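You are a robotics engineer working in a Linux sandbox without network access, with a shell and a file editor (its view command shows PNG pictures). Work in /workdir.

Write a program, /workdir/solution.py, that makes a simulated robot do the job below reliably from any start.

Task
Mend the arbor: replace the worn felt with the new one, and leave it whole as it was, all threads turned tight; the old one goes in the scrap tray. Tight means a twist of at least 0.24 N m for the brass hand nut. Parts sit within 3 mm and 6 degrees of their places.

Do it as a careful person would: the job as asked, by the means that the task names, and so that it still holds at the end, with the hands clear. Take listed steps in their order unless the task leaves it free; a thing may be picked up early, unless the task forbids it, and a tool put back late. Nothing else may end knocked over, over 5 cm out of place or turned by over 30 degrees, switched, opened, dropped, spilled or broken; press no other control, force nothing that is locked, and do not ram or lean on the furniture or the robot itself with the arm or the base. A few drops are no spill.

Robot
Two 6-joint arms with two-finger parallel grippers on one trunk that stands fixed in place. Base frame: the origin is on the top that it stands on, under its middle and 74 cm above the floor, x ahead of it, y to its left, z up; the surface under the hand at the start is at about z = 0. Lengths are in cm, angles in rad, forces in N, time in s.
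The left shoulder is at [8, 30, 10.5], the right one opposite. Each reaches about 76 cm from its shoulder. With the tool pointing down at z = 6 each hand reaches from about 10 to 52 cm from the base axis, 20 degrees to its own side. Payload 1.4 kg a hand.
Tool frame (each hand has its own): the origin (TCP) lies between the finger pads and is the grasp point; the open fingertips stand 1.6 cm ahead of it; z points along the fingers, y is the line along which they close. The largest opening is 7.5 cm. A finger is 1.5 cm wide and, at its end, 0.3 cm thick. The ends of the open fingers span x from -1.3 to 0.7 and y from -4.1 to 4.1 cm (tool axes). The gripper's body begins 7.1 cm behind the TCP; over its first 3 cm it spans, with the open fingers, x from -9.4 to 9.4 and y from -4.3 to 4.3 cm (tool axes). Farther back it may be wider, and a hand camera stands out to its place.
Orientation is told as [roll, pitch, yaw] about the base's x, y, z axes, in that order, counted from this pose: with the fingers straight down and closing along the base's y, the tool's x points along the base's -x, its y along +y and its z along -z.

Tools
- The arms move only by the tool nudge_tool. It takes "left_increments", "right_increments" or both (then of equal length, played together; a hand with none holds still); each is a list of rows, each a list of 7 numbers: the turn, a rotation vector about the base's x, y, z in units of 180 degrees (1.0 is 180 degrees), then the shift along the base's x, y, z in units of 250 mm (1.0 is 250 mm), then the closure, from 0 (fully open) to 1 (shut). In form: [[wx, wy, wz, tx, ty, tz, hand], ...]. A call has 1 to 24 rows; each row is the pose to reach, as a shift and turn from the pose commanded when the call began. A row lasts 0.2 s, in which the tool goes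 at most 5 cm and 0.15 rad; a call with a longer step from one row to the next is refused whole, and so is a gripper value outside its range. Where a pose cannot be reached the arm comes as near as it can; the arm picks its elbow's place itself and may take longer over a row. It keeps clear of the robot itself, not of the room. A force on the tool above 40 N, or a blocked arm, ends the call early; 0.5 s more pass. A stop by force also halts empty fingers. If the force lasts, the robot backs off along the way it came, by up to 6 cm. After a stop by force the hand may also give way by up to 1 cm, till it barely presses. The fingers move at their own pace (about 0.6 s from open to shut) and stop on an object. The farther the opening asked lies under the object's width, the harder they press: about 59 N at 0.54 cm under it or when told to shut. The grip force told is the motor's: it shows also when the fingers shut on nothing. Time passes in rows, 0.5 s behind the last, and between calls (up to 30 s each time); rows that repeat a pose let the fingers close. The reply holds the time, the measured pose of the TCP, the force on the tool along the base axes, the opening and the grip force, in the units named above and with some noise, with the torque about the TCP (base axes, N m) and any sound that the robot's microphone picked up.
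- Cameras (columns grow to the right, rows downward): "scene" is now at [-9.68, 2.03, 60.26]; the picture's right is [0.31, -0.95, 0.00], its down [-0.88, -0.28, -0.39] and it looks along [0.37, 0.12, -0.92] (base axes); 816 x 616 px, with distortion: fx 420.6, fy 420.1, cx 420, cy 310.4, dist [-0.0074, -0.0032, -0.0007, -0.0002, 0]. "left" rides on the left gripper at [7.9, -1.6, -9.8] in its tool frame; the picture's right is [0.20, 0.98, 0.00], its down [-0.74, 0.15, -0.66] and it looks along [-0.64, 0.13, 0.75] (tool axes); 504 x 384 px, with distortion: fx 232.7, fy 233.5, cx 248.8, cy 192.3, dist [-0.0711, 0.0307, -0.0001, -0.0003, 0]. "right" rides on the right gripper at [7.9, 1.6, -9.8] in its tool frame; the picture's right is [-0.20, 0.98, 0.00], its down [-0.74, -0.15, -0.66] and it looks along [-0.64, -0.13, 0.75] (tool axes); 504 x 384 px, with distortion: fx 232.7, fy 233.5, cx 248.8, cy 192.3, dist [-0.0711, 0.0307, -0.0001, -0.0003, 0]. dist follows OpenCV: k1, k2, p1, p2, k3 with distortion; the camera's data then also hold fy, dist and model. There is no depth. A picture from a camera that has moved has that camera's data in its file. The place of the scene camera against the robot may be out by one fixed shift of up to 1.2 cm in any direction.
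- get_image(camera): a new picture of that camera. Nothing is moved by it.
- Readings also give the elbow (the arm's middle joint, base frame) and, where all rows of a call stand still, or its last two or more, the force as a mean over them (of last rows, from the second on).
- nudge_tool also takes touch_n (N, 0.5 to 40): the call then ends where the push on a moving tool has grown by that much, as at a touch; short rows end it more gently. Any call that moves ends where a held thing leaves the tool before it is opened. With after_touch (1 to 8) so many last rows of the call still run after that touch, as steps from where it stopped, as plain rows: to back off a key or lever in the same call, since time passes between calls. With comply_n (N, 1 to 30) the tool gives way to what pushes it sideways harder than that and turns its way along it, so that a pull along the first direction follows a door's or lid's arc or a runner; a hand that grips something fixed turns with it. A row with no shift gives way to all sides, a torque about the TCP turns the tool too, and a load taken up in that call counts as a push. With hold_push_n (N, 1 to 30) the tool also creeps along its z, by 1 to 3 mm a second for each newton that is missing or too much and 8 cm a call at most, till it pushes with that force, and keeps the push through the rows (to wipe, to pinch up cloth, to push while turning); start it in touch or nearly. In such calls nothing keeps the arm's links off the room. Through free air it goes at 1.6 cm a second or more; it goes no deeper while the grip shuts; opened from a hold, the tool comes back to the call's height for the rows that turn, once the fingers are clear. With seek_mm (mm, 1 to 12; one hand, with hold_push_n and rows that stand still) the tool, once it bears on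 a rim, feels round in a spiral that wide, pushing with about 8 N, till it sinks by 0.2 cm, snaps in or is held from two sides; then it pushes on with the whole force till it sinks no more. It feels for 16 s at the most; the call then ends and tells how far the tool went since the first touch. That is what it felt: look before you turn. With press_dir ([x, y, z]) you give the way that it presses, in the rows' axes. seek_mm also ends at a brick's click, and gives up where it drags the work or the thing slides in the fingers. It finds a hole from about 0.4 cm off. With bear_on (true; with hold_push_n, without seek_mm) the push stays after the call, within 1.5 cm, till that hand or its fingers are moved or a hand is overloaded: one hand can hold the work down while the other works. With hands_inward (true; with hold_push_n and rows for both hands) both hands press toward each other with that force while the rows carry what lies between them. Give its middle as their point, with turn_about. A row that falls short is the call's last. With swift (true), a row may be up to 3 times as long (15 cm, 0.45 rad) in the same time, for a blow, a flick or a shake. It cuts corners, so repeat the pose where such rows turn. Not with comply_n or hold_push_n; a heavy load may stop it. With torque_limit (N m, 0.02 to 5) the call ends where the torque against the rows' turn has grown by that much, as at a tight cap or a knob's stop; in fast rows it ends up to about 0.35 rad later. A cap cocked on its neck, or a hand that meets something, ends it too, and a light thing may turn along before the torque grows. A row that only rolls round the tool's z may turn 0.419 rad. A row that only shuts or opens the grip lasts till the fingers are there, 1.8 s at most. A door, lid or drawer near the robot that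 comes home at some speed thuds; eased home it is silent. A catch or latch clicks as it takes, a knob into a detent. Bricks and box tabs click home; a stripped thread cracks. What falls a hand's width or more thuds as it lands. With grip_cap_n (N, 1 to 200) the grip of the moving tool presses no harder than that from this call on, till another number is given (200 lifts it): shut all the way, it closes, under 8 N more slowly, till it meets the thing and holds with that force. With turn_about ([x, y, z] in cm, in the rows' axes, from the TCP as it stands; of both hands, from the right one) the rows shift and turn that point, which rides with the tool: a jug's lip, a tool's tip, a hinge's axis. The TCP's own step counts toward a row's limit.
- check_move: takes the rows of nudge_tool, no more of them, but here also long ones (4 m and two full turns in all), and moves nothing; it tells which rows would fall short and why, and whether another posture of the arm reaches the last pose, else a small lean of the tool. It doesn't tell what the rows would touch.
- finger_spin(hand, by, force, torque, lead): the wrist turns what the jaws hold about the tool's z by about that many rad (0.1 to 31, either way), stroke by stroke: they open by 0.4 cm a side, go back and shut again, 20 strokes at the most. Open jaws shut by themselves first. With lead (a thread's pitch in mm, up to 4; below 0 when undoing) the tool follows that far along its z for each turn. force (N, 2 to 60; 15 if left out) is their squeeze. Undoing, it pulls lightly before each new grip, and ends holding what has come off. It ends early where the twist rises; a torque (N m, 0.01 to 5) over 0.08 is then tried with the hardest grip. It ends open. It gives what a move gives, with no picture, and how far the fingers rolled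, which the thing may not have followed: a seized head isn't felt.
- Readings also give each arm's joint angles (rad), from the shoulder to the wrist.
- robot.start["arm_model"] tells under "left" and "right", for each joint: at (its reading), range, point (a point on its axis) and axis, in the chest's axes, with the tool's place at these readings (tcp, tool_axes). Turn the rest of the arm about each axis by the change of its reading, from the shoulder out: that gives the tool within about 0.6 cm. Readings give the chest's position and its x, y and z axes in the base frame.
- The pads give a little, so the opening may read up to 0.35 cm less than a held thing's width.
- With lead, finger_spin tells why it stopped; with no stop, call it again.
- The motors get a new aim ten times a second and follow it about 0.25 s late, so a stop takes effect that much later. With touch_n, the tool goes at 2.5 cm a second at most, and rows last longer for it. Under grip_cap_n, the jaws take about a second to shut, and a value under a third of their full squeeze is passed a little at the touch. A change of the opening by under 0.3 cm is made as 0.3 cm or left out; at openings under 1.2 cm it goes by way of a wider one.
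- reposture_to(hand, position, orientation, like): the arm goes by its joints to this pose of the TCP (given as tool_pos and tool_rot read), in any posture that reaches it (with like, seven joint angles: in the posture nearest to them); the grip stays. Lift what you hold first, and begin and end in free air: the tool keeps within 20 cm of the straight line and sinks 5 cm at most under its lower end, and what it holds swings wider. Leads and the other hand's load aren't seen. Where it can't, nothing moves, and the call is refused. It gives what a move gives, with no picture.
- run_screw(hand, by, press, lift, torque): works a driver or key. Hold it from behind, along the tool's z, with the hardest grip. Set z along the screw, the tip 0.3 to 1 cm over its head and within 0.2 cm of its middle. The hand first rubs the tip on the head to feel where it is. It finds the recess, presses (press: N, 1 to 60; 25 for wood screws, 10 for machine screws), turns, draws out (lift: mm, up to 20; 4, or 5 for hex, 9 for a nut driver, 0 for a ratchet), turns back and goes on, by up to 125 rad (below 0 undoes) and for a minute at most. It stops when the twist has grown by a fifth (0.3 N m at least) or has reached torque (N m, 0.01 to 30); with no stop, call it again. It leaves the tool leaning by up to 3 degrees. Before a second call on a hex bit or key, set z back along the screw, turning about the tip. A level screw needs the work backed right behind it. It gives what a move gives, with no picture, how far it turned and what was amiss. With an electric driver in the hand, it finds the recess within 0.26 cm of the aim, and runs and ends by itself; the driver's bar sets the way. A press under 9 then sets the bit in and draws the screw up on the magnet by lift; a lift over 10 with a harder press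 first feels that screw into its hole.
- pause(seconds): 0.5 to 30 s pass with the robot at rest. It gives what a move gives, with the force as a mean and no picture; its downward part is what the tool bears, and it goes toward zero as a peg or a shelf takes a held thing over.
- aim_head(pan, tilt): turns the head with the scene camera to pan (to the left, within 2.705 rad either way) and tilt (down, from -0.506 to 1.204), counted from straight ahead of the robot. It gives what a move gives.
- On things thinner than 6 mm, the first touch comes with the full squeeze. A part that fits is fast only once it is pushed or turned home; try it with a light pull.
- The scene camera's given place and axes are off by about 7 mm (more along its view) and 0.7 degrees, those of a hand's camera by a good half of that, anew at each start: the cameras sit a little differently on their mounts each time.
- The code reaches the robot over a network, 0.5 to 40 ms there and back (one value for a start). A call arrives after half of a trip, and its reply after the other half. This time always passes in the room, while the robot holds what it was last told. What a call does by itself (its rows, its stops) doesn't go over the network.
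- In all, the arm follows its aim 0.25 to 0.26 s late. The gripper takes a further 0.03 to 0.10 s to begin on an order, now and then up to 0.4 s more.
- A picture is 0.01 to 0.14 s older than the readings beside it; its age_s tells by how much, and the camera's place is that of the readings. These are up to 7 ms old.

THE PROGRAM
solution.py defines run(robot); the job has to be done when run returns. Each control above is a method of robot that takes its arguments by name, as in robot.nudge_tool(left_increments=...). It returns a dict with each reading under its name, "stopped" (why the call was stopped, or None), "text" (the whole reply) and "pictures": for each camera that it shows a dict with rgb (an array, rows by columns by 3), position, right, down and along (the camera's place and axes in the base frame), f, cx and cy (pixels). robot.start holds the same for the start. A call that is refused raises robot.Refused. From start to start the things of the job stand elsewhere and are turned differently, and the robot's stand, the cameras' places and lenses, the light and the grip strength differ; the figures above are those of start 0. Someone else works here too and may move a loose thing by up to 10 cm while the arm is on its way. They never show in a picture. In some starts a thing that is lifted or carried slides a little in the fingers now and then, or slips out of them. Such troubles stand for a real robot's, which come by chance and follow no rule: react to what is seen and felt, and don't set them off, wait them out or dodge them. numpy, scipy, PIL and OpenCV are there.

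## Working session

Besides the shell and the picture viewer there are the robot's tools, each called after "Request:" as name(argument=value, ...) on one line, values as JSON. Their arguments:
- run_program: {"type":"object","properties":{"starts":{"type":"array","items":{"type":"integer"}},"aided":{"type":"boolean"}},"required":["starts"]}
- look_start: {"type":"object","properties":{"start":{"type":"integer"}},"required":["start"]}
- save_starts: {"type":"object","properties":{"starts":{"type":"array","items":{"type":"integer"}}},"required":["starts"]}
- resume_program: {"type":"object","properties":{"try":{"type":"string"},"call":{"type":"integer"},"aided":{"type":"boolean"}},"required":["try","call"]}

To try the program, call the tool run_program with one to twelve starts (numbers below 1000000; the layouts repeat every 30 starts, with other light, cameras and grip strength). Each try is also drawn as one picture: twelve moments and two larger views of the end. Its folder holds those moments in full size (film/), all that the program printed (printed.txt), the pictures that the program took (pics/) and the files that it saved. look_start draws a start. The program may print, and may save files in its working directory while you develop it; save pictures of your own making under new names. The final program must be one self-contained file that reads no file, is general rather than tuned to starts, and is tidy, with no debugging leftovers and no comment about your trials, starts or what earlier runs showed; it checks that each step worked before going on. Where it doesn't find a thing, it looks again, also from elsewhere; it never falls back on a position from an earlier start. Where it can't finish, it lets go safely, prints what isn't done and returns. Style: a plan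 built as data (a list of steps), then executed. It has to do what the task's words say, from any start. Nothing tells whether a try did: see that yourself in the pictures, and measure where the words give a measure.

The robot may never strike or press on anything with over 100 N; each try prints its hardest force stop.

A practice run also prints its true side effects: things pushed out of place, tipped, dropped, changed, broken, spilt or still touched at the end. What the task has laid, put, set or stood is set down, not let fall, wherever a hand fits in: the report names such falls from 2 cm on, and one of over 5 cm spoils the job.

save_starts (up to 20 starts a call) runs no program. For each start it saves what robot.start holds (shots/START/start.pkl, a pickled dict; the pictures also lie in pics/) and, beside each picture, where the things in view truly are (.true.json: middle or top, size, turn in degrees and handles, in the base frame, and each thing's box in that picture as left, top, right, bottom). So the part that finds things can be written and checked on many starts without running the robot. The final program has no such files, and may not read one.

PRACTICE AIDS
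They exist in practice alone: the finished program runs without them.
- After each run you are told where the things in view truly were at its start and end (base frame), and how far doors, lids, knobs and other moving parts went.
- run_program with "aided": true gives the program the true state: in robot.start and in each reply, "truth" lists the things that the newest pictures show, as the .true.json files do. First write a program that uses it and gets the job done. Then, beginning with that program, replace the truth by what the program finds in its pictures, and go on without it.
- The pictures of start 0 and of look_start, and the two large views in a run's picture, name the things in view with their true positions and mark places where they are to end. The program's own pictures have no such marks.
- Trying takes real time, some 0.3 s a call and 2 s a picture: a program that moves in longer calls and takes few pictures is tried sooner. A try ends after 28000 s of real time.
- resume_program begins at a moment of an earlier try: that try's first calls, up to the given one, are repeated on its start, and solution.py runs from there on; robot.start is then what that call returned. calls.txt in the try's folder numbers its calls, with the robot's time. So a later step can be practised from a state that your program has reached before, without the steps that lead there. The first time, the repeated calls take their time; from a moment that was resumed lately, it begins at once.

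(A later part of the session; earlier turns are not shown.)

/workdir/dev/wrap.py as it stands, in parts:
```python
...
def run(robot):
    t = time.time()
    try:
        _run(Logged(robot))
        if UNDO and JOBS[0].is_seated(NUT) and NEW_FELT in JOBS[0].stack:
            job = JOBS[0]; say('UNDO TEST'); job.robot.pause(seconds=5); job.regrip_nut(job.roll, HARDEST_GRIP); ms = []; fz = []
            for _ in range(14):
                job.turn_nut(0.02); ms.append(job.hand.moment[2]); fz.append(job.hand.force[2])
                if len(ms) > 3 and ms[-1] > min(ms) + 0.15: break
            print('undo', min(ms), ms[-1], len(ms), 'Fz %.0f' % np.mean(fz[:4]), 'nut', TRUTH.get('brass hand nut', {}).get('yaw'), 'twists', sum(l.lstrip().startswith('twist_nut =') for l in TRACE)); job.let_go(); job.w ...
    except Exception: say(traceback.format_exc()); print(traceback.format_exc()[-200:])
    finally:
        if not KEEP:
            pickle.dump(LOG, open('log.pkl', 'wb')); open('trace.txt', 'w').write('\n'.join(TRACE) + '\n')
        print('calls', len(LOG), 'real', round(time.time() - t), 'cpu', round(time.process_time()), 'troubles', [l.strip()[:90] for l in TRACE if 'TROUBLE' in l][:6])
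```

Request:
run_program(starts=[2,4,5,6,7,9,10,11,12,14,15,16], aided=true)

```text
start 2: the program ran to its end; ended at 610 s after 345 calls; force stops 0; side effects: none; picture: runs/044_start2/film.png
truly, at the start (base frame, cm): new felt middle [25.6, 18.8, 1.3], turned -44.0 degrees; steel flange middle [19.0, 7.0, 11.5], turned -90.0 degrees; brass hand nut middle [19.0, 7.0, 12.9], turned -90.0 degrees; worn felt middle [19.0, 7.0, 9.7], turned -90.0 degrees; tray top [15.0, -10.0, 0.4], turned -90.0 degrees; gauge holder middle [23.0, 50.0, 2.4], turned -90.0 degrees; black clamp knob middle [9.0, 45.0, 1.1], turned 90.0 degrees; leaflet middle [45.6, 4.5, 13.3], turned -90.0 degrees; blue gauge arm middle [10.4, 53.0, 1.2], turned -86.0 degrees; scrap tray middle [15.0, -10.0, 1.5], turned -90.0 degrees; leaflet middle [41.9, 68.0, 13.3], turned -90.0 degrees; granite gauge stand middle [18.0, 68.0, 9.1], turned -90.0 degrees
truly, at the end (base frame, cm): new felt middle [19.0, 7.0, 9.6], turned -110.0 degrees; steel flange middle [19.0, 7.0, 11.4], turned -91.0 degrees; brass hand nut middle [19.0, 7.0, 12.9], turned -104.0 degrees; worn felt middle [15.4, -10.0, 1.7], turned -107.0 degrees; tray top [15.0, -10.0, 0.4], turned -90.0 degrees; gauge holder middle [23.0, 50.0, 2.4], turned -90.0 degrees; leaflet middle [45.6, 4.5, 13.3], turned -90.0 degrees; black clamp knob middle [9.0, 45.0, 1.1], turned 90.0 degrees; scrap tray middle [15.0, -10.0, 1.5], turned -90.0 degrees; blue gauge arm middle [10.4, 53.0, 1.2], turned -86.0 degrees; leaflet middle [41.9, 68.0, 13.3], turned -90.0 degrees; granite gauge stand middle [18.0, 68.0, 9.1], turned -90.0 degrees
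The arbor is mended.
calls 346 real 596 cpu 24 troubles []

start 4: the program ran to its end; ended at 660 s after 371 calls; force stops 0; side effects: none; picture: runs/044_start4/film.png
truly, at the start (base frame, cm): new felt middle [19.2, 21.1, 1.3], turned 13.0 degrees; steel flange middle [19.0, 7.0, 11.5], turned -90.0 degrees; brass hand nut middle [19.0, 7.0, 12.9], turned -90.0 degrees; worn felt middle [19.0, 7.0, 9.7], turned -90.0 degrees; tray top [15.0, -10.0, 0.4], turned -90.0 degrees; dial gauge middle [23.0, 50.0, 6.2], turned -90.0 degrees; gauge holder middle [23.0, 50.0, 2.4], turned -90.0 degrees; leaflet middle [40.4, 1.3, 13.3], turned -100.0 degrees; scrap tray middle [15.0, -10.0, 1.5], turned -90.0 degrees; black clamp knob middle [9.0, 45.0, 1.1], turned 90.0 degrees; leaflet middle [41.9, 68.0, 13.3], turned -90.0 degrees; blue gauge arm middle [10.4, 53.0, 1.2], turned -86.0 degrees; granite gauge stand middle [18.0, 68.0, 9.1], turned -90.0 degrees
truly, at the end (base frame, cm): new felt middle [19.0, 7.0, 9.6], turned -40.0 degrees; steel flange middle [19.0, 7.0, 11.4], turned -113.0 degrees; brass hand nut middle [19.0, 7.0, 12.9], turned 45.0 degrees; worn felt middle [15.1, -9.7, 1.7], turned -107.0 degrees; tray top [15.0, -10.0, 0.4], turned -90.0 degrees; leaflet middle [40.4, 1.3, 13.3], turned -100.0 degrees; dial gauge middle [23.0, 50.0, 6.2], turned -90.0 degrees; gauge holder middle [23.0, 50.0, 2.4], turned -90.0 degrees; black clamp knob middle [9.0, 45.0, 1.1], turned 90.0 degrees; scrap tray middle [15.0, -10.0, 1.5], turned -90.0 degrees; blue gauge arm middle [10.4, 53.0, 1.2], turned -86.0 degrees
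put the worn felt in the scrap tray: the part slipped out of the fingers
put the new felt on the spindle: the part slipped out of the fingers
The arbor is mended.
calls 370 real 667 cpu 26 troubles ['TROUBLE in lift_off the part slipped out of the fingers []']

start 5: the program ran to its end; ended at 620 s after 375 calls; force stops 0; side effects: none; picture: runs/044_start5/film.png
truly, at the start (base frame, cm): new felt middle [24.2, 28.2, 1.3], turned 32.0 degrees; steel flange middle [19.0, 7.0, 11.5], turned -90.0 degrees; brass hand nut middle [19.0, 7.0, 12.9], turned -90.0 degrees; worn felt middle [19.0, 7.0, 9.7], turned -90.0 degrees; tray top [15.0, -10.0, 0.4], turned -90.0 degrees; gauge holder middle [23.0, 50.0, 2.4], turned -90.0 degrees; leaflet middle [40.3, 3.7, 13.3], turned -93.0 degrees; black clamp knob middle [9.0, 45.0, 1.1], turned 90.0 degrees; blue gauge arm middle [10.4, 53.0, 1.2], turned -86.0 degrees; scrap tray middle [15.0, -10.0, 1.5], turned -90.0 degrees; leaflet middle [41.9, 68.0, 13.3], turned -90.0 degrees; granite gauge stand middle [18.0, 68.0, 9.1], turned -90.0 degrees
truly, at the end (base frame, cm): new felt middle [19.0, 7.0, 9.6], turned -36.0 degrees; steel flange middle [19.0, 7.0, 11.4], turned -92.0 degrees; brass hand nut middle [19.0, 7.0, 12.9], turned -116.0 degrees; worn felt middle [15.2, -9.8, 1.7], turned -130.0 degrees; tray top [15.0, -10.0, 0.4], turned -90.0 degrees; dial gauge middle [23.0, 50.0, 6.2], turned -90.0 degrees; gauge holder middle [23.0, 50.0, 2.4], turned -90.0 degrees; black clamp knob middle [9.0, 45.0, 1.1], turned 90.0 degrees; leaflet middle [40.3, 3.7, 13.3], turned -93.0 degrees; blue gauge arm middle [10.4, 53.0, 1.2], turned -86.0 degrees; scrap tray middle [15.0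, -10.0, 1.5], turned -90.0 degrees; granite gauge stand middle [18.0, 68.0, 9.1], turned -90.0 degrees; leaflet middle [41.9, 68.0, 13.3], turned -90.0 degrees
put the new felt on the spindle: the new felt is not where it should be
The arbor is mended.
calls 376 real 645 cpu 26 troubles ['TROUBLE in steer the new felt is not where it should be [(0.15, 162), (0.16, 68), (0.15, 8']

start 6: the program ran to its end; ended at 341 s after 280 calls; force stops 0; side effects: none; picture: runs/044_start6/film.png
truly, at the start (base frame, cm): new felt middle [26.2, 25.4, 1.3], turned -79.0 degrees; steel flange middle [19.0, 7.0, 11.5], turned -90.0 degrees; brass hand nut middle [19.0, 7.0, 12.9], turned -90.0 degrees; worn felt middle [19.0, 7.0, 9.7], turned -90.0 degrees; tray top [15.0, -10.0, 0.4], turned -90.0 degrees; gauge holder middle [23.0, 50.0, 2.4], turned -90.0 degrees; black clamp knob middle [9.0, 45.0, 1.1], turned 90.0 degrees; leaflet middle [45.1, 4.1, 13.3], turned -86.0 degrees; blue gauge arm middle [10.4, 53.0, 1.2], turned -86.0 degrees; scrap tray middle [15.0, -10.0, 1.5], turned -90.0 degrees; leaflet middle [41.9, 68.0, 13.3], turned -90.0 degrees; granite gauge stand middle [18.0, 68.0, 9.1], turned -90.0 degrees
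truly, at the end (base frame, cm): new felt middle [26.2, 25.4, 1.3], turned -79.0 degrees; steel flange middle [19.0, 7.0, 11.5], turned -91.0 degrees; brass hand nut middle [19.4, 18.9, 1.0], turned -72.0 degrees; worn felt middle [19.0, 7.0, 9.7], turned -90.0 degrees; tray top [15.0, -10.0, 0.4], turned -90.0 degrees; scrap tray middle [15.0, -10.0, 1.5], turned -90.0 degrees; leaflet middle [45.1, 4.1, 13.3], turned -86.0 degrees; black clamp knob middle [9.0, 45.0, 1.1], turned 90.0 degrees
take off the flange and lay it aside: the part slipped out of the fingers
take off the flange and lay it aside: the hand cannot get down there
take off the flange and lay it aside: the hand cannot get down there
take off the flange and lay it aside: the hand cannot get down there
take off the flange and lay it aside: the hand cannot get down there
take off the flange and lay it aside: the hand cannot get down there
take off the flange and lay it aside: the hand cannot get down there
take off the flange and lay it aside: the hand cannot get down there
take off the flange and lay it aside: the hand cannot get down there
take off the flange and lay it aside: the hand cannot get down there
take off the flange and lay it aside: the hand cannot get down there
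take off the flange and lay it aside: the hand cannot get down there
Not done: take off the flange and lay it aside; put the worn felt in the scrap tray; put the new felt on the spindle; put the flange back; screw the nut down; tighten the nut; take the hand away
calls 280 real 426 cpu 100 troubles ['TROUBLE in come_above the part slipped out of the fingers []', 'TROUBLE in come_above the hand cannot get down there []', 'TROUBLE in come_above the hand cannot get down there []', 'TROUBLE in come_above the hand cannot get down there []', 'TROUBLE in come_above the hand cannot get down there []', 'TROUBLE in come_above the hand cannot get down there []']

start 7: the program ran to its end; ended at 656 s after 407 calls; force stops 0; side effects: none; picture: runs/044_start7/film.png
truly, at the start (base frame, cm): new felt middle [26.5, 2.5, 1.3], turned 17.0 degrees; steel flange middle [19.0, 7.0, 11.5], turned -90.0 degrees; brass hand nut middle [19.0, 7.0, 12.9], turned -90.0 degrees; worn felt middle [19.0, 7.0, 9.7], turned -90.0 degrees; tray top [15.0, -10.0, 0.4], turned -90.0 degrees; leaflet middle [44.1, 16.0, 13.3], turned -89.0 degrees; gauge holder middle [23.0, 50.0, 2.4], turned -90.0 degrees; black clamp knob middle [9.0, 45.0, 1.1], turned 90.0 degrees; blue gauge arm middle [10.4, 53.0, 1.2], turned -86.0 degrees; scrap tray middle [15.0, -10.0, 1.5], turned -90.0 degrees; leaflet middle [41.9, 68.0, 13.3], turned -90.0 degrees; granite gauge stand middle [18.0, 68.0, 9.1], turned -90.0 degrees
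truly, at the end (base frame, cm): new felt middle [19.0, 7.0, 9.6], turned -27.0 degrees; steel flange middle [19.0, 7.0, 11.4], turned -91.0 degrees; brass hand nut middle [19.0, 7.0, 12.9], turned 42.0 degrees; worn felt middle [14.9, -10.1, 1.7], turned -108.0 degrees; tray top [15.0, -10.0, 0.4], turned -90.0 degrees; leaflet middle [44.1, 16.0, 13.3], turned -89.0 degrees; dial gauge middle [23.0, 50.0, 6.2], turned -90.0 degrees; gauge holder middle [23.0, 50.0, 2.4], turned -90.0 degrees; black clamp knob middle [9.0, 45.0, 1.1], turned 90.0 degrees; scrap tray middle [15.0, -10.0, 1.5], turned -90.0 degrees; blue gauge arm middle [10.4, 53.0, 1.2], turned -86.0 degrees
put the new felt on the spindle: the part slipped out of the fingers
put the new felt on the spindle: the new felt lies slanted in the fingers
The arbor is mended.
calls 407 real 651 cpu 30 troubles ['TROUBLE in travel the part slipped out of the fingers []']

start 9: the program ran to its end; ended at 670 s after 404 calls; force stops 0; side effects: none; picture: runs/044_start9/film.png
truly, at the start (base frame, cm): new felt middle [23.9, 21.9, 1.3], turned 114.0 degrees; steel flange middle [19.0, 7.0, 11.5], turned -90.0 degrees; brass hand nut middle [19.0, 7.0, 12.9], turned -90.0 degrees; worn felt middle [19.0, 7.0, 9.7], turned -90.0 degrees; tray top [15.0, -10.0, 0.4], turned -90.0 degrees; leaflet middle [42.4, 17.3, 13.3], turned -83.0 degrees; gauge holder middle [23.0, 50.0, 2.4], turned -90.0 degrees; black clamp knob middle [9.0, 45.0, 1.1], turned 90.0 degrees; blue gauge arm middle [10.4, 53.0, 1.2], turned -86.0 degrees; scrap tray middle [15.0, -10.0, 1.5], turned -90.0 degrees; leaflet middle [41.9, 68.0, 13.3], turned -90.0 degrees; granite gauge stand middle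 [18.0, 68.0, 9.1], turned -90.0 degrees
truly, at the end (base frame, cm): new felt middle [19.0, 7.0, 9.6], turned 137.0 degrees; steel flange middle [19.0, 7.0, 11.4], turned -54.0 degrees; brass hand nut middle [19.0, 7.0, 12.9], turned -162.0 degrees; worn felt middle [15.1, -10.5, 1.7], turned -130.0 degrees; tray top [15.0, -10.0, 0.4], turned -90.0 degrees; leaflet middle [42.4, 17.3, 13.3], turned -83.0 degrees; dial gauge middle [23.0, 50.0, 6.2], turned -90.0 degrees; black clamp knob middle [9.0, 45.0, 1.1], turned 90.0 degrees; gauge holder middle [23.0, 50.0, 2.4], turned -90.0 degrees; scrap tray middle [15.0, -10.0, 1.5], turned -90.0 degrees; blue gauge arm middle [10.4, 53.0, 1.2], turned -86.0 degrees
put the flange back: the part slipped out of the fingers
screw the nut down: the part slipped out of the fingers
screw the nut down: the brass hand nut lies slanted in the fingers
The arbor is mended.
calls 403 real 646 cpu 30 troubles ['TROUBLE in steer the part slipped out of the fingers [(0.96, 85), (0.96, 85), (0.92, 145)]', 'TROUBLE in pick_up the part slipped out of the fingers [(0.59, 160), (0.91, 116), (0.4, 16']

start 10: the program ran to its end; ended at 2545 s after 2871 calls; force stops 0; side effects: none; picture: runs/044_start10/film.png
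truly, at the start (base frame, cm): new felt middle [22.2, 28.3, 1.3], turned -115.0 degrees; steel flange middle [19.0, 7.0, 11.5], turned -90.0 degrees; brass hand nut middle [19.0, 7.0, 12.9], turned -90.0 degrees; worn felt middle [19.0, 7.0, 9.7], turned -90.0 degrees; tray top [15.0, -10.0, 0.4], turned -90.0 degrees; dial gauge middle [23.0, 50.0, 6.2], turned -90.0 degrees; gauge holder middle [23.0, 50.0, 2.4], turned -90.0 degrees; leaflet middle [38.7, 0.5, 13.3], turned -89.0 degrees; scrap tray middle [15.0, -10.0, 1.5], turned -90.0 degrees; black clamp knob middle [9.0, 45.0, 1.1], turned 90.0 degrees; leaflet middle [41.9, 68.0, 13.3], turned -90.0 degrees; blue gauge arm middle [10.4, 53.0, 1.2], turned -86.0 degrees; granite gauge stand middle [18.0, 68.0, 9.1], turned -90.0 degrees
truly, at the end (base frame, cm): new felt middle [19.0, 7.0, 9.6], turned 161.0 degrees; steel flange middle [19.0, 7.0, 11.4], turned -92.0 degrees; brass hand nut middle [19.0, 7.0, 12.9], turned -49.0 degrees; worn felt middle [15.0, -10.4, 1.7], turned -108.0 degrees; tray top [15.0, -10.0, 0.4], turned -90.0 degrees; leaflet middle [38.7, 0.5, 13.3], turned -89.0 degrees; scrap tray middle [15.0, -10.0, 1.5], turned -90.0 degrees; black clamp knob middle [9.0, 45.0, 1.1], turned 90.0 degrees
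unscrew the nut and lay it aside: the part slipped out of the fingers
unscrew the nut and lay it aside: the part slipped out of the fingers
tighten the nut: the nut does not get tight
tighten the nut: the nut does not get tight
tighten the nut: the nut does not get tight
tighten the nut: the nut does not get tight
tighten the nut: the nut does not get tight
tighten the nut: the nut does not get tight
tighten the nut: the nut does not get tight
tighten the nut: the nut does not get tight
tighten the nut: the nut does not get tight
tighten the nut: the nut does not get tight
tighten the nut: the nut does not get tight
tighten the nut: the nut does not get tight
Not done: tighten the nut; take the hand away
calls 2870 real 2247 cpu 68 troubles ['TROUBLE in set_down the part slipped out of the fingers []', 'TROUBLE in pick_up the part slipped out of the fingers [(0.94, 67), (0.93, 116), (0.39, 16']

start 11: the program ran to its end; ended at 721 s after 464 calls; force stops 0; side effects: none; picture: runs/044_start11/film.png
truly, at the start (base frame, cm): new felt middle [18.7, 18.3, 1.3], turned 60.0 degrees; steel flange middle [19.0, 7.0, 11.5], turned -90.0 degrees; brass hand nut middle [19.0, 7.0, 12.9], turned -90.0 degrees; worn felt middle [19.0, 7.0, 9.7], turned -90.0 degrees; tray top [15.0, -10.0, 0.4], turned -90.0 degrees; leaflet middle [45.0, 14.6, 13.3], turned -82.0 degrees; gauge holder middle [23.0, 50.0, 2.4], turned -90.0 degrees; black clamp knob middle [9.0, 45.0, 1.1], turned 90.0 degrees; blue gauge arm middle [10.4, 53.0, 1.2], turned -86.0 degrees; scrap tray middle [15.0, -10.0, 1.5], turned -90.0 degrees; leaflet middle [41.9, 68.0, 13.3], turned -90.0 degrees; granite gauge stand middle [18.0, 68.0, 9.1], turned -90.0 degrees
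truly, at the end (base frame, cm): new felt middle [19.0, 7.0, 9.6], turned -50.0 degrees; steel flange middle [19.0, 7.0, 11.4], turned 29.0 degrees; brass hand nut middle [19.0, 7.0, 12.9], turned 170.0 degrees; worn felt middle [15.1, -10.2, 1.7], turned -107.0 degrees; tray top [15.0, -10.0, 0.4], turned -90.0 degrees; gauge holder middle [23.0, 50.0, 2.4], turned -90.0 degrees; leaflet middle [45.0, 14.6, 13.3], turned -82.0 degrees; black clamp knob middle [9.0, 45.0, 1.1], turned 90.0 degrees; blue gauge arm middle [10.4, 53.0, 1.2], turned -86.0 degrees; scrap tray middle [15.0, -10.0, 1.5], turned -90.0 degrees; granite gauge stand middle [18.0, 68.0, 9.1], turned -90.0 degrees; leaflet middle [41.9, 68.0, 13.3], turned -90.0 degrees
take off the flange and lay it aside: the part slipped out of the fingers
take off the flange and lay it aside: the part slipped out of the fingers
The arbor is mended.
calls 463 real 737 cpu 35 troubles ['TROUBLE in come_above the part slipped out of the fingers []', 'TROUBLE in come_above the part slipped out of the fingers []']

start 12: the program ran to its end; ended at 1217 s after 605 calls; force stops 0; side effects: none; picture: runs/044_start12/film.png
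truly, at the start (base frame, cm): new felt middle [26.2, -0.5, 1.3], turned -84.0 degrees; steel flange middle [19.0, 7.0, 11.5], turned -90.0 degrees; brass hand nut middle [19.0, 7.0, 12.9], turned -90.0 degrees; worn felt middle [19.0, 7.0, 9.7], turned -90.0 degrees; tray top [15.0, -10.0, 0.4], turned -90.0 degrees; gauge holder middle [23.0, 50.0, 2.4], turned -90.0 degrees; leaflet middle [45.6, 6.7, 13.3], turned -94.0 degrees; black clamp knob middle [9.0, 45.0, 1.1], turned 90.0 degrees; blue gauge arm middle [10.4, 53.0, 1.2], turned -86.0 degrees; scrap tray middle [15.0, -10.0, 1.5], turned -90.0 degrees; leaflet middle [41.9, 68.0, 13.3], turned -90.0 degrees; granite gauge stand middle [18.0, 68.0, 9.1], turned -90.0 degrees
truly, at the end (base frame, cm): new felt middle [26.2, -0.5, 1.3], turned -84.0 degrees; steel flange middle [19.0, 7.0, 11.5], turned -90.0 degrees; brass hand nut middle [25.1, 45.6, 1.0], turned 113.0 degrees; worn felt middle [19.0, 7.0, 9.7], turned -90.0 degrees; tray top [15.0, -10.0, 0.4], turned -90.0 degrees; scrap tray middle [15.0, -10.0, 1.5], turned -90.0 degrees; leaflet middle [45.6, 6.7, 13.3], turned -94.0 degrees; black clamp knob middle [9.0, 45.0, 1.1], turned 90.0 degrees
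unscrew the nut and lay it aside: the part slipped out of the fingers
unscrew the nut and lay it aside: the brass hand nut is nowhere to be seen
unscrew the nut and lay it aside: the brass hand nut is nowhere to be seen
unscrew the nut and lay it aside: the brass hand nut is nowhere to be seen
unscrew the nut and lay it aside: the brass hand nut is nowhere to be seen
unscrew the nut and lay it aside: the brass hand nut is nowhere to be seen
unscrew the nut and lay it aside: the brass hand nut is nowhere to be seen
unscrew the nut and lay it aside: the brass hand nut is nowhere to be seen
unscrew the nut and lay it aside: the brass hand nut is nowhere to be seen
unscrew the nut and lay it aside: the brass hand nut is nowhere to be seen
unscrew the nut and lay it aside: the brass hand nut is nowhere to be seen
unscrew the nut and lay it aside: the brass hand nut is nowhere to be seen
Not done: unscrew the nut and lay it aside; take off the flange and lay it aside; put the worn felt in the scrap tray; put the new felt on the spindle; put the flange back; screw the nut down; tighten the nut; take the hand away
calls 605 real 1218 cpu 384 troubles ['TROUBLE in come_above the part slipped out of the fingers []']

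start 14: the program ran to its end; ended at 782 s after 495 calls; force stops 0; side effects: none; picture: runs/044_start14/film.png
truly, at the start (base frame, cm): new felt middle [9.5, 15.0, 1.3], turned -42.0 degrees; steel flange middle [19.0, 7.0, 11.5], turned -90.0 degrees; brass hand nut middle [19.0, 7.0, 12.9], turned -90.0 degrees; worn felt middle [19.0, 7.0, 9.7], turned -90.0 degrees; tray top [15.0, -10.0, 0.4], turned -90.0 degrees; leaflet middle [37.5, 4.6, 13.3], turned -78.0 degrees; dial gauge middle [23.0, 50.0, 6.2], turned -90.0 degrees; gauge holder middle [23.0, 50.0, 2.4], turned -90.0 degrees; scrap tray middle [15.0, -10.0, 1.5], turned -90.0 degrees; black clamp knob middle [9.0, 45.0, 1.1], turned 90.0 degrees; leaflet middle [41.9, 68.0, 13.3], turned -90.0 degrees; blue gauge arm middle [10.4, 53.0, 1.2], turned -86.0 degrees
truly, at the end (base frame, cm): new felt middle [19.0, 7.0, 9.6], turned -51.0 degrees; steel flange middle [19.0, 7.0, 11.4], turned -86.0 degrees; brass hand nut middle [19.0, 7.0, 12.9], turned -135.0 degrees; worn felt middle [15.1, -10.3, 1.7], turned -107.0 degrees; tray top [15.0, -10.0, 0.4], turned -90.0 degrees; dial gauge middle [23.0, 50.0, 6.2], turned -90.0 degrees; gauge holder middle [23.0, 50.0, 2.4], turned -90.0 degrees; leaflet middle [38.5, 4.8, 13.3], turned -80.0 degrees; scrap tray middle [15.0, -10.0, 1.5], turned -90.0 degrees; granite gauge stand middle [18.0, 68.0, 9.1], turned -90.0 degrees
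unscrew the nut and lay it aside: the part slipped out of the fingers
unscrew the nut and lay it aside: the part slipped out of the fingers
unscrew the nut and lay it aside: the part slipped out of the fingers
unscrew the nut and lay it aside: the part slipped out of the fingers
unscrew the nut and lay it aside: the part slipped out of the fingers
unscrew the nut and lay it aside: the part slipped out of the fingers
take off the flange and lay it aside: the part slipped out of the fingers
put the new felt on the spindle: the part slipped out of the fingers
The arbor is mended.
calls 494 real 769 cpu 36 troubles ['TROUBLE in lift_off the part slipped out of the fingers []', 'TROUBLE in turn_nut the part slipped out of the fingers []', 'TROUBLE in turn_nut the part slipped out of the fingers []', 'TROUBLE in turn_nut the part slipped out of the fingers []', 'TROUBLE in turn_nut the part slipped out of the fingers []', 'TROUBLE in come_above the part slipped out of the fingers []']

start 15: the program ran to its end; ended at 684 s after 418 calls; force stops 0; side effects: none; picture: runs/044_start15/film.png
truly, at the start (base frame, cm): new felt middle [24.6, 24.1, 1.3], turned 174.0 degrees; steel flange middle [19.0, 7.0, 11.5], turned -90.0 degrees; brass hand nut middle [19.0, 7.0, 12.9], turned -90.0 degrees; worn felt middle [19.0, 7.0, 9.7], turned -90.0 degrees; tray top [15.0, -10.0, 0.4], turned -90.0 degrees; leaflet middle [45.0, 10.8, 13.3], turned -98.0 degrees; gauge holder middle [23.0, 50.0, 2.4], turned -90.0 degrees; black clamp knob middle [9.0, 45.0, 1.1], turned 90.0 degrees; blue gauge arm middle [10.4, 53.0, 1.2], turned -86.0 degrees; scrap tray middle [15.0, -10.0, 1.5], turned -90.0 degrees; leaflet middle [41.9, 68.0, 13.3],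 turned -90.0 degrees; granite gauge stand middle [18.0, 68.0, 9.1], turned -90.0 degrees
truly, at the end (base frame, cm): new felt middle [19.0, 7.0, 9.6], turned 127.0 degrees; steel flange middle [19.0, 7.0, 11.4], turned -92.0 degrees; brass hand nut middle [19.0, 7.0, 12.9], turned 70.0 degrees; worn felt middle [15.1, -10.0, 1.7], turned -107.0 degrees; tray top [15.0, -10.0, 0.4], turned -90.0 degrees; leaflet middle [45.0, 10.8, 13.3], turned -98.0 degrees; gauge holder middle [23.0, 50.0, 2.4], turned -90.0 degrees; black clamp knob middle [9.0, 45.0, 1.1], turned 90.0 degrees; scrap tray middle [15.0, -10.0, 1.5], turned -90.0 degrees; blue gauge arm middle [10.4, 53.0, 1.2], turned -86.0 degrees; leaflet middle [41.9, 68.0, 13.3], turned -90.0 degrees
put the new felt on the spindle: the part slipped out of the fingers
screw the nut down: the part slipped out of the fingers
The arbor is mended.
calls 417 real 656 cpu 28 troubles ['TROUBLE in enter_spindle the part slipped out of the fingers [(0.96, 85), (0.96, 85), (0.9', 'TROUBLE in steer the part slipped out of the fingers [(0.84, 76), (0.84, 76), (0.93, 148)]']

start 16: the program ran to its end; ended at 709 s after 461 calls; force stops 0; side effects: none; picture: runs/044_start16/film.png
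truly, at the start (base frame, cm): new felt middle [20.2, 22.0, 1.3], turned 122.0 degrees; steel flange middle [19.0, 7.0, 11.5], turned -90.0 degrees; brass hand nut middle [19.0, 7.0, 12.9], turned -90.0 degrees; worn felt middle [19.0, 7.0, 9.7], turned -90.0 degrees; tray top [15.0, -10.0, 0.4], turned -90.0 degrees; leaflet middle [45.4, 15.7, 13.3], turned -72.0 degrees; dial gauge middle [23.0, 50.0, 6.2], turned -90.0 degrees; gauge holder middle [23.0, 50.0, 2.4], turned -90.0 degrees; black clamp knob middle [9.0, 45.0, 1.1], turned 90.0 degrees; blue gauge arm middle [10.4, 53.0, 1.2], turned -86.0 degrees; scrap tray middle [15.0, -10.0, 1.5], turned -90.0 degrees; leaflet middle [41.9, 68.0, 13.3], turned -90.0 degrees; granite gauge stand middle [18.0, 68.0, 9.1], turned -90.0 degrees
truly, at the end (base frame, cm): new felt middle [19.0, 7.0, 9.6], turned 62.0 degrees; steel flange middle [19.0, 7.0, 11.4], turned -105.0 degrees; brass hand nut middle [19.0, 7.0, 12.9], turned 105.0 degrees; worn felt middle [15.0, -10.3, 1.7], turned -108.0 degrees; tray top [15.0, -10.0, 0.4], turned -90.0 degrees; leaflet middle [45.4, 15.7, 13.3], turned -72.0 degrees; dial gauge middle [23.0, 50.0, 6.2], turned -90.0 degrees; black clamp knob middle [9.0, 45.0, 1.1], turned 90.0 degrees; gauge holder middle [23.0, 50.0, 2.4], turned -90.0 degrees; scrap tray middle [15.0, -10.0, 1.5], turned -90.0 degrees; blue gauge arm middle [10.4, 53.0, 1.2], turned -86.0 degrees
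unscrew the nut and lay it aside: the part slipped out of the fingers
unscrew the nut and lay it aside: the part slipped out of the fingers
The arbor is mended.
calls 460 real 716 cpu 31 troubles ['TROUBLE in come_above the part slipped out of the fingers []', 'TROUBLE in come_above the part slipped out of the fingers []']
```

```bash
cd /workdir; f=runs/044_start10/trace.txt; grep -n "DROPPED\|left the tool\|TROUBLE" $f | head -8 | cut -c1-260; grep "pic.*brass" $f | tail -42 | cut -c1-90 | awk 'NR%3==0' ; n=$(grep -n "^tighten" $f | head -1 | cut -d: -f1); sed -n "$((n-12)),$((n+75))p" $f | cut -c1-170
```

```text
168:  #97 t199 n5 d [-0.07  0.03 -1.24] w0.01 -> [17.34 19.28  2.62] yaw0.497 F [0.3, -0.9, 0.2] Mz -0.05 gap 4.69 DROPPED: the held thing left the tool
169:  TROUBLE in set_down the part slipped out of the fingers []
200:  #114 t220 n6 d [-0.09  0.07  5.56] w0.00 -> [16.77 19.08  5.09] yaw-0.119 F [0.1, 0.9, -0.6] Mz 0.01 gap 4.72 DROPPED: the held thing left the tool
201:  TROUBLE in pick_up the part slipped out of the fingers [(0.94, 67), (0.93, 116), (0.39, 160)]
    #28 pic left [('brass', [19.0, 7.0, 13.1], 0)]
    #46 pic left [('brass', [19.0, 7.0, 13.4], 0)]
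    #64 pic left [('brass', [19.0, 7.0, 13.7], 0)]
    #92 pic left [('brass', [19.0, 6.9, 15.9], 1)]
pick_up brass hand nut
 come_to_pick brass hand nut
  #140 pic left [('brass', [17.2, 19.8, 1.0], 0)]
   #245 pic left [('brass', [17.0, 20.0, 6.4], 0)]
    #252 pic left [('brass', [19.0, 7.0, 14.7], 1)]
   #266 pic left [('brass', [19.0, 7.0, 13.8], 0)]
   #290 pic left [('brass', [19.0, 7.0, 13.5], 0)]
   #308 pic left [('brass', [19.0, 7.0, 13.2], 0)]
   #331 pic left [('brass', [19.0, 7.0, 12.9], 0)]sed: invalid option -- '1'
Usage: sed [OPTION]... {script-only-if-no-other-script} [input-file]...

  -n, --quiet, --silent
                 suppress automatic printing of pattern space
      --debug
                 annotate program execution
  -e script, --expression=script
                 add the script to the commands to be executed
  -f script-file, --file=script-file
                 add the contents of script-file to the commands to be executed
  --follow-symlinks
                 follow symlinks when processing in place
  -i[SUFFIX], --in-place[=SUFFIX]
                 edit files in place (makes backup if SUFFIX supplied)
  -l N, --line-length=N
                 specify the desired line-wrap length for the 'l' command
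  --posix
                 disable all GNU extensions.
  -E, -r, --regexp-extended
                 use extended regular expressions in the script
                 (for portability use POSIX -E).
  -s, --separate
                 consider files as separate rather than as a single,
                 continuous long stream.
      --sandbox
                 operate in sandbox mode (disable e/r/w commands).
  -u, --unbuffered
                 load minimal amounts of data from the input files and flush
                 the output buffers more often
  -z, --null-data
                 separate lines by NUL characters
      --help     display this help and exit
      --version  output version information and exit

If no -e, --expression, -f, or --file option is given, then the first
non-option argument is taken as the sed script to interpret.  All
remaining arguments are names of input files; if no input files are
specified, then the standard input is read.

GNU sed home page: <https://www.gnu.org/software/sed/>.
General help using GNU software: <https://www.gnu.org/gethelp/>.
```

```bash
cd /workdir; f=runs/044_start10/trace.txt; n=$(grep -n "^ *twist_nut" $f | head -1 | cut -d: -f1); sed -n "$((n-8)),$((n+130))p" $f | grep -v "arbor \[\|turn_nut\|pic left" | cut -c1-150 | sed 's/ *d \[[^]]*\]//'; grep "twist_nut =" $f | head -60 | tr -d '\n' | sed 's/twist_nut = //g'
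```

```text
  gauge 13.91 (0.87, 62) of 3
  #332 t610 n1 w0.02 -> [18.73  6.2  14.64] yaw0.574 F [1.0, -0.4, 0.6] Mz -0.03 gap 4.95
   #333 t612 n1 w0.00 -> [18.75  6.21 14.62] yaw0.578 F [1.3, -0.5, 0.3] Mz -0.01 gap 3.43
  #334 t618 n24 w-1.20 -> [18.45  6.05 14.4 ] yaw-0.606 F [-0.7, 0.0, 2.4] Mz 0.04 gap 3.43
  #335 t623 n24 w-1.20 -> [18.34  6.05 14.42] yaw-1.248 F [-1.3, 1.0, 0.8] Mz -0.06 gap 3.43 stopped in row 14 (left hand): the 
twist_nut 1.20 0.60 0.16 0.60
 regrip_nut 1.20 200
    #336 t624 n1 w0.00 -> [18.3   6.03 14.43] yaw-1.245 F [-0.8, 1.3, -0.9] Mz -0.04 gap 4.92
   #337 t627 n10 w1.41 -> [18.4   6.06 14.5 ] yaw0.173 F [2.5, -1.5, 1.5] Mz -0.06 gap 4.92
   gauge 13.93 (0.9, 59) of 3
   #339 t628 n1 w-0.00 -> [18.58  6.32 14.44] yaw0.173 F [0.1, -1.3, 0.8] Mz 0.0 gap 4.92
    #340 t629 n1 w0.00 -> [18.64  6.2  14.52] yaw0.178 F [-1.2, -0.9, -0.9] Mz 0.05 gap 3.46
  #341 t630 n1 w0.00 -> [18.66  6.19 14.49] yaw0.180 F [-1.0, -1.3, 2.2] Mz 0.0 gap 3.46
   #342 t631 n1 w-0.04 -> [18.63  6.19 14.48] yaw0.159 F [-2.4, 0.0, 1.0] Mz 0.12 gap 3.46
   #343 t631 n1 w-0.04 -> [18.64  6.19 14.48] yaw0.120 F [-5.1, 2.9, -0.1] Mz 0.15 gap 3.46
   #344 t632 n1 w-0.04 -> [18.53  6.15 14.47] yaw0.077 F [-0.6, 0.1, 1.5] Mz 0.07 gap 3.46
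   #345 t633 n1 w-0.04 -> [18.63  6.17 14.45] yaw0.038 F [-4.6, 0.7, 0.0] Mz 0.17 gap 3.46
   #346 t634 n1 w-0.04 -> [18.61  6.16 14.45] yaw-0.002 F [-2.7, 1.1, 0.2] Mz 0.11 gap 3.46
   #347 t634 n1 w-0.04 -> [18.58  6.15 14.44] yaw-0.043 F [-1.1, -0.6, 0.6] Mz 0.11 gap 3.46
   #348 t635 n1 w-0.04 -> [18.53  6.13 14.44] yaw-0.080 F [-1.2, -0.6, 2.9] Mz 0.06 gap 3.46
   #349 t636 n1 w-0.04 -> [18.5   6.12 14.43] yaw-0.111 F [0.7, -0.5, 1.1] Mz 0.08 gap 3.46
   #350 t637 n1 w-0.04 -> [18.49  6.11 14.42] yaw-0.145 F [1.0, -1.4, 1.4] Mz 0.28 gap 3.46
   #351 t637 n1 w-0.02 -> [18.5   6.11 14.42] yaw-0.147 F [0.3, 0.2, 2.7] Mz 0.47 gap 3.46
   #352 t638 n1 w-0.02 -> [18.48  6.1  14.41] yaw-0.148 F [0.3, 1.0, 1.1] Mz 0.66 gap 3.46
   #353 t639 n1 w0.00 -> [18.55  6.35 14.32] yaw-0.209 F [1.2, 0.3, 0.8] Mz 0.05 gap 4.98
twist_nut = (True,0.89)
twist_nut 0.89 0.68 0.00 0.10
 regrip_nut 0.89 200
   #354 t640 n1 w0.07 -> [18.4   6.22 14.26] yaw-0.155 F [3.9, -3.2, 1.8] Mz -0.04 gap 4.98
   gauge 13.87 (0.95, 64) of 3
   #356 t641 n1 w0.01 -> [18.49  6.2  14.36] yaw-0.147 F [-2.5, 3.5, -3.8] Mz 0.06 gap 4.98
    #357 t642 n1 w0.00 -> [18.41  6.16 14.36] yaw-0.147 F [-0.4, 1.4, 0.3] Mz 0.0 gap 3.46
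   #358 t643 n1 w-0.02 -> [18.4   6.17 14.36] yaw-0.154 F [-1.7, 1.4, 0.2] Mz 0.07 gap 3.46
   #359 t644 n1 w-0.02 -> [18.41  6.15 14.35] yaw-0.157 F [-2.1, 2.2, -0.2] Mz 0.31 gap 3.46
   #360 t644 n1 w-0.02 -> [18.39  6.13 14.36] yaw-0.159 F [0.5, 0.7, 0.2] Mz 0.41 gap 3.46
   #361 t645 n1 w-0.02 -> [18.4   6.12 14.36] yaw-0.160 F [-3.1, 1.3, 0.1] Mz 0.63 gap 3.46
   #362 t646 n1 w-0.02 -> [18.36  6.11 14.36] yaw-0.164 F [-1.5, 2.1, 0.4] Mz 0.85 gap 3.46
   #363 t647 n1 w0.00 -> [18.33  6.27 14.4 ] yaw-0.239 F [-3.2, 5.7, -3.4] Mz 0.06 gap 4.98
twist_nut = (True,0.87)
twist_nut 0.87 -0.42 0.00 0.08
 regrip_nut 0.87 200
   #364 t648 n1 w0.08 -> [18.56  5.99 14.33] yaw-0.169 F [1.4, -2.5, 0.7] Mz 0.0 gap 4.98
   gauge 13.90 (0.93, 57) of 3
   #366 t648 n1 w0.02 -> [18.54  6.16 14.37] yaw-0.149 F [1.4, -3.1, 1.5] Mz 0.01 gap 4.98
    #367 t650 n1 w0.00 -> [18.52  6.18 14.37] yaw-0.149 F [1.0, -1.7, 0.8] Mz 0.01 gap 3.46
   #368 t651 n1 w0.02 -> [18.54  6.19 14.37] yaw-0.140 F [0.1, -0.9, -0.2] Mz -0.06 gap 3.46
   #369 t651 n1 w0.02 -> [18.53  6.2  14.39] yaw-0.120 F [3.3, -2.0, 0.5] Mz -0.12 gap 3.46
   #370 t652 n1 w0.02 -> [18.55  6.17 14.4 ] yaw-0.092 F [1.2, -2.8, 1.7] Mz -0.09 gap 3.46
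   #371 t653 n1 w0.02 -> [18.54  6.18 14.39] yaw-0.078 F [0.7, -1.3, -0.4] Mz -0.05 gap 3.46
   #372 t654 n1 w0.02 -> [18.55  6.17 14.4 ] yaw-0.066 F [0.5, -1.1, 0.5] Mz -0.08 gap 3.46
   #373 t654 n1 w0.00 -> [18.54  6.13 14.44] yaw-0.058 F [0.2, -1.3, 0.5] Mz -0.04 gap 4.98
twist_nut = (False,0.96)
twist_nut 0.96 0.60 0.16 0.60
 regrip_nut 0.96 200
   #374 t655 n1 w-0.01 -> [18.55  6.21 14.5 ] yaw-0.052 F [-4.1, 1.7, -0.6] Mz 0.0 gap 4.98
   gauge 13.87 (0.92, 64) of 3
   #376 t656 n1 w-0.01 -> [18.5   6.31 14.43] yaw-0.061 F [0.3, -0.1, 1.8] Mz 0.01 gap 4.98
    #377 t657 n1 w0.00 -> [18.47  6.19 14.44] yaw-0.061 F [-1.0, 0.6, 0.5] Mz 0.03 gap 3.46
  #378 t658 n1 w0.00 -> [18.44  6.15 14.43] yaw-0.063 F [0.1, -0.1, 0.5] Mz -0.01 gap 3.46
   #379 t659 n1 w-0.04 -> [18.44  6.18 14.43] yaw-0.089 F [-5.4, 2.5, 0.1] Mz 0.09 gap 3.46
   #380 t660 n1 w-0.04 -> [18.43  6.16 14.42] yaw-0.122 F [-0.8, -0.4, 1.5] Mz 0.09 gap 3.46
   #381 t660 n1 w-0.04 -> [18.46  6.21 14.44] yaw-0.152 F [-1.9, 0.4, 0.8] Mz 0.38 gap 3.46
   #382 t661 n1 w-0.02 -> [18.43  6.19 14.42] yaw-0.154 F [-3.1, 3.3, -0.6] Mz 0.49 gap 3.46
   #383 t662 n1 w-0.02 -> [18.37  6.14 14.39] yaw-0.157 F [-1.8, 1.0, 0.2] Mz 0.5 gap 3.46
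   #384 t662 n1 w-0.02 -> [18.37  6.14 14.39] yaw-0.159 F [-1.5, 1.3, 1.0] Mz 0.68 gap 3.46
   #385 t663 n1 w0.00 -> [18.34  6.34 14.18] yaw-0.230 F [-0.3, 1.2, 0.6] Mz 0.06 gap 4.98
twist_nut = (True,0.88)
twist_nut 0.88 0.68 0.00 0.10
 regrip_nut 0.88 200
   #386 t664 n1 w0.08 -> [18.43  6.18 14.24] yaw-0.166 F [-0.8, 2.2, -2.5] Mz -0.05 gap 4.98
   gauge 13.88 (0.92, 64) of 3
    #388 t666 n1 w0.00 -> [18.5   6.19 14.27] yaw-0.162 F [-1.3, 1.3, -0.5] Mz 0.04 gap 3.5
   #389 t667 n1 w-0.02 -> [18.45  6.16 14.26] yaw-0.167 F [-0.7, 1.1, 0.2] Mz 0.22 gap 3.5
   #390 t667 n1 w-0.02 -> [18.42  6.11 14.24] yaw-0.169 F [-2.1, 2.0, -1.1] Mz 0.37 gap 3.5
   #391 t668 n1 w-0.02 -> [18.43  6.11 14.24] yaw-0.173 F [-2.0, 2.2, 0.3] Mz 0.51 gap 3.5
   #392 t669 n1 w-0.02 -> [18.42  6.09 14.24] yaw-0.175 F [-1.9, -0.1, -0.2] Mz 0.63 gap 3.5
   #393 t670 n1 w-0.02 -> [18.44  6.09 14.24] yaw-0.185 F [-2.4, 0.1, -0.7] Mz 0.69 gap 3.5
   #394 t670 n1 w0.00 -> [18.48  6.23 14.27] yaw-0.250 F [-0.2, 1.5, -0.4] Mz 0.06 gap 4.88
twist_nut = (True,0.85)
twist_nut 0.85 -0.42 0.00 0.08
 regrip_nut 0.85 200
   #395 t671 n1 w0.07 -> [18.53  6.05 14.47] yaw-0.194 F [2.7, -5.9, 1.8] Mz -0.03 gap 4.88
   gauge 13.89 (0.91, 58) of 3
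   #397 t672 n1 w0.02 -> [18.41  6.16 14.39] yaw-0.183 F [-0.6, 3.3, -1.4] Mz -0.06 gap 4.88
    #398 t673 n1 w0.00 -> [18.46  6.2  14.39] yaw-0.176 F [-0.7, 0.3, -0.2] Mz 0.05 gap 3.5
   #399 t674 n1 w0.02 -> [18.49  6.19 14.37] yaw-0.166 F [1.5, -2.9, 3.0] Mz -0.12 gap 3.5
   #400 t674 n1 w0.02 -> [18.47  6.19 14.38] yaw-0.146 F [-0.6, -0.6, -0.1] Mz -0.08 gap 3.5
   #401 t675 n1 w0.02 -> [18.48  6.17 14.39] yaw-0.124 F [1.5, -5.1, 2.5] Mz -0.09 gap 3.5
(True,0.89)(True,0.87)(False,0.96)(True,0.88)(True,0.85)(False,0.95)(True,0.88)(True,0.86)(False,0.94)(True,0.86)(True,0.83)(False,0.93)(True,0.84)(True,0.80)(False,0.89)(True,0.78)(False,0.67)(True,0.46)(True,0.46)(False,0.53)(True,0.98)(True,0.97)(False,1.06)(True,0.97)(True,0.96)(False,1.06)(True,0.97)(True,0.96)(False,1.03)(True,0.97)(True,0.97)(False,1.06)(True,0.99)(True,0.98)(False,1.07)(True,0.98)(True,0.98)(False,1.07)(True,0.97)(True,0.97)(True,0.99)(True,0.99)(False,1.09)(True,0.99)(True,0.97)(False,1.06)(True,0.99)(True,0.98)(False,1.08)(True,0.99)(True,0.97)(False,1.06)(True,0.99)(True,0.98)(False,1.04)(True,0.98)(True,0.97)(False,1.07)(True,0.99)(True,0.97)
```

```bash
cd /workdir; ls -lt dev | head -30; ls runs | sed 's/_start.*//' | uniq -c | tr '\n' ' '; for r in runs/044_start* runs/039_start* runs/040_*; do echo "$r $(grep 'twist_nut =' $r/trace.txt | head -14 | tr -d '\n' | sed 's/twist_nut = //g; s/True/T/g; s/False/F/g; s/ //g')"; done
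```

```text
total 288
-rw-r--r-- 1 agent agent  6672 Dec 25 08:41 wrap.py
-rw-r--r-- 1 agent agent  1142 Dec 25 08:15 vset.py
-rw-r--r-- 1 agent agent  1380 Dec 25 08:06 gather.py
-rw-r--r-- 1 agent agent  1309 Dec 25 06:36 xlib.py
-rw-r--r-- 1 agent agent   988 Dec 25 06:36 geo.py
-rw-r--r-- 1 agent agent  1127 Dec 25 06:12 x7.py
-rw-r--r-- 1 agent agent   938 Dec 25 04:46 tight.py
-rw-r--r-- 1 agent agent   282 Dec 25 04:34 x6.py
-rw-r--r-- 1 agent agent   490 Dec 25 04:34 edit.py
-rwxr-xr-x 1 agent agent   583 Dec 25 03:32 exp.sh
-rw-r--r-- 1 agent agent   524 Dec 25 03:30 turns.py
-rw-r--r-- 1 agent agent  1240 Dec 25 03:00 collect.py
-rw-r--r-- 1 agent agent   205 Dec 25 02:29 x4.py
-rw-r--r-- 1 agent agent  1732 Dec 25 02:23 x1.py
-rw-r--r-- 1 agent agent  1719 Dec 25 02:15 x3.py
-rw-r--r-- 1 agent agent  1492 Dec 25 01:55 x1b.py
-rw-r--r-- 1 agent agent  1438 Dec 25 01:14 a8.py
-rw-r--r-- 1 agent agent  3483 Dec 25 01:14 a9.py
-rw-r--r-- 1 agent agent  1806 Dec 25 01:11 a7.py
-rw-r--r-- 1 agent agent  1033 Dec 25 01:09 x2.py
-rw-r--r-- 1 agent agent   318 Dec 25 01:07 e8.py
-rw-r--r-- 1 agent agent  1118 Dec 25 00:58 replay.py
-rwxr-xr-x 1 agent agent   266 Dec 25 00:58 resume.sh
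-rwxr-xr-x 1 agent agent   383 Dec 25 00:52 build.sh
-rw-r--r-- 1 agent agent   911 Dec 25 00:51 a6.py
-rw-r--r-- 1 agent agent   835 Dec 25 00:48 a5.py
-rw-r--r-- 1 agent agent   672 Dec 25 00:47 a4.py
-rw-r--r-- 1 agent agent   309 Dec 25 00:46 a3.py
-rw-r--r-- 1 agent agent  1883 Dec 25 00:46 a2.py
      1 003       1 004       1 005       1 006       1 007       1 008       6 009       1 010       1 011       1 012       1 013       1 014       1 015       1 016       1 017       1 018       1 019       1 020       1 021       1 022       1 023       1 024       1 025       6 026       8 027       1 028       1 029       1 030       1 031       1 032       6 033       6 034       8 035      12 036      12 037       1 038      12 039       3 040       1 041       1 042       2 043      12 044 runs/044_start10 (T,0.89)(T,0.87)(F,0.96)(T,0.88)(T,0.85)(F,0.95)(T,0.88)(T,0.86)(F,0.94)(T,0.86)(T,0.83)(F,0.93)(T,0.84)(T,0.80)
runs/044_start11 (F,0.58)(F,-0.03)(F,-0.65)(T,-0.97)(T,-0.99)(T,-0.96)
runs/044_start12 
runs/044_start14 (T,1.20)(F,1.08)(F,0.48)(T,0.01)(T,-0.00)(T,-0.00)
runs/044_start15 (F,0.57)(F,-0.06)(T,-0.09)(T,-0.11)(T,-0.09)
runs/044_start16 (T,0.85)(F,0.76)(F,0.14)(T,0.12)(F,0.02)(T,-0.50)(T,-0.55)(T,-0.52)
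runs/044_start2 (F,0.58)(T,0.55)(T,0.53)(T,0.55)
runs/044_start4 (T,1.03)(T,1.02)(T,1.06)
runs/044_start5 (F,0.58)(F,-0.03)(T,-0.19)(T,-0.20)(T,-0.19)
runs/044_start6 
runs/044_start7 (F,0.57)(F,-0.06)(T,-0.09)(T,-0.10)(T,-0.06)
runs/044_start9 (F,0.59)(T,0.57)(T,0.54)(T,0.57)
runs/039_start13 (F,0.59)(T,0.47)(T,0.46)(T,0.49)
runs/039_start17 
runs/039_start19 (F,0.61)(F,0.00)(T,-0.02)(T,-0.03)(T,0.00)
runs/039_start20 
runs/039_start22 
runs/039_start23 (T,1.22)(T,1.22)(T,1.28)
runs/039_start24 (T,1.04)(T,1.02)(F,1.11)(T,0.63)(T,0.62)(T,0.64)
runs/039_start26 (F,0.60)(F,-0.00)(T,-0.19)(T,-0.22)(T,-0.14)
runs/039_start27 (T,1.09)(T,1.04)(F,1.13)(T,0.90)(T,0.90)(F,1.00)(T,0.95)(T,0.93)(F,1.02)(F,0.38)(F,-0.24)(T,-0.25)(T,-0.26)(T,-0.25)
runs/039_start29 (T,0.79)(F,0.69)(T,0.41)(T,0.40)(T,0.43)
runs/039_start3 (T,0.78)(T,0.71)(T,0.72)
runs/039_start8 (F,0.60)(F,-0.00)(T,-0.04)(T,-0.05)(T,0.01)
runs/040_start17 (F,0.58)(T,0.10)(T,0.09)(T,0.10)
runs/040_start20 (F,0.58)(T,0.57)(T,0.57)(T,0.59)
runs/040_start22 (F,0.58)(F,-0.02)(T,-0.03)(T,-0.04)(T,-0.01)
```

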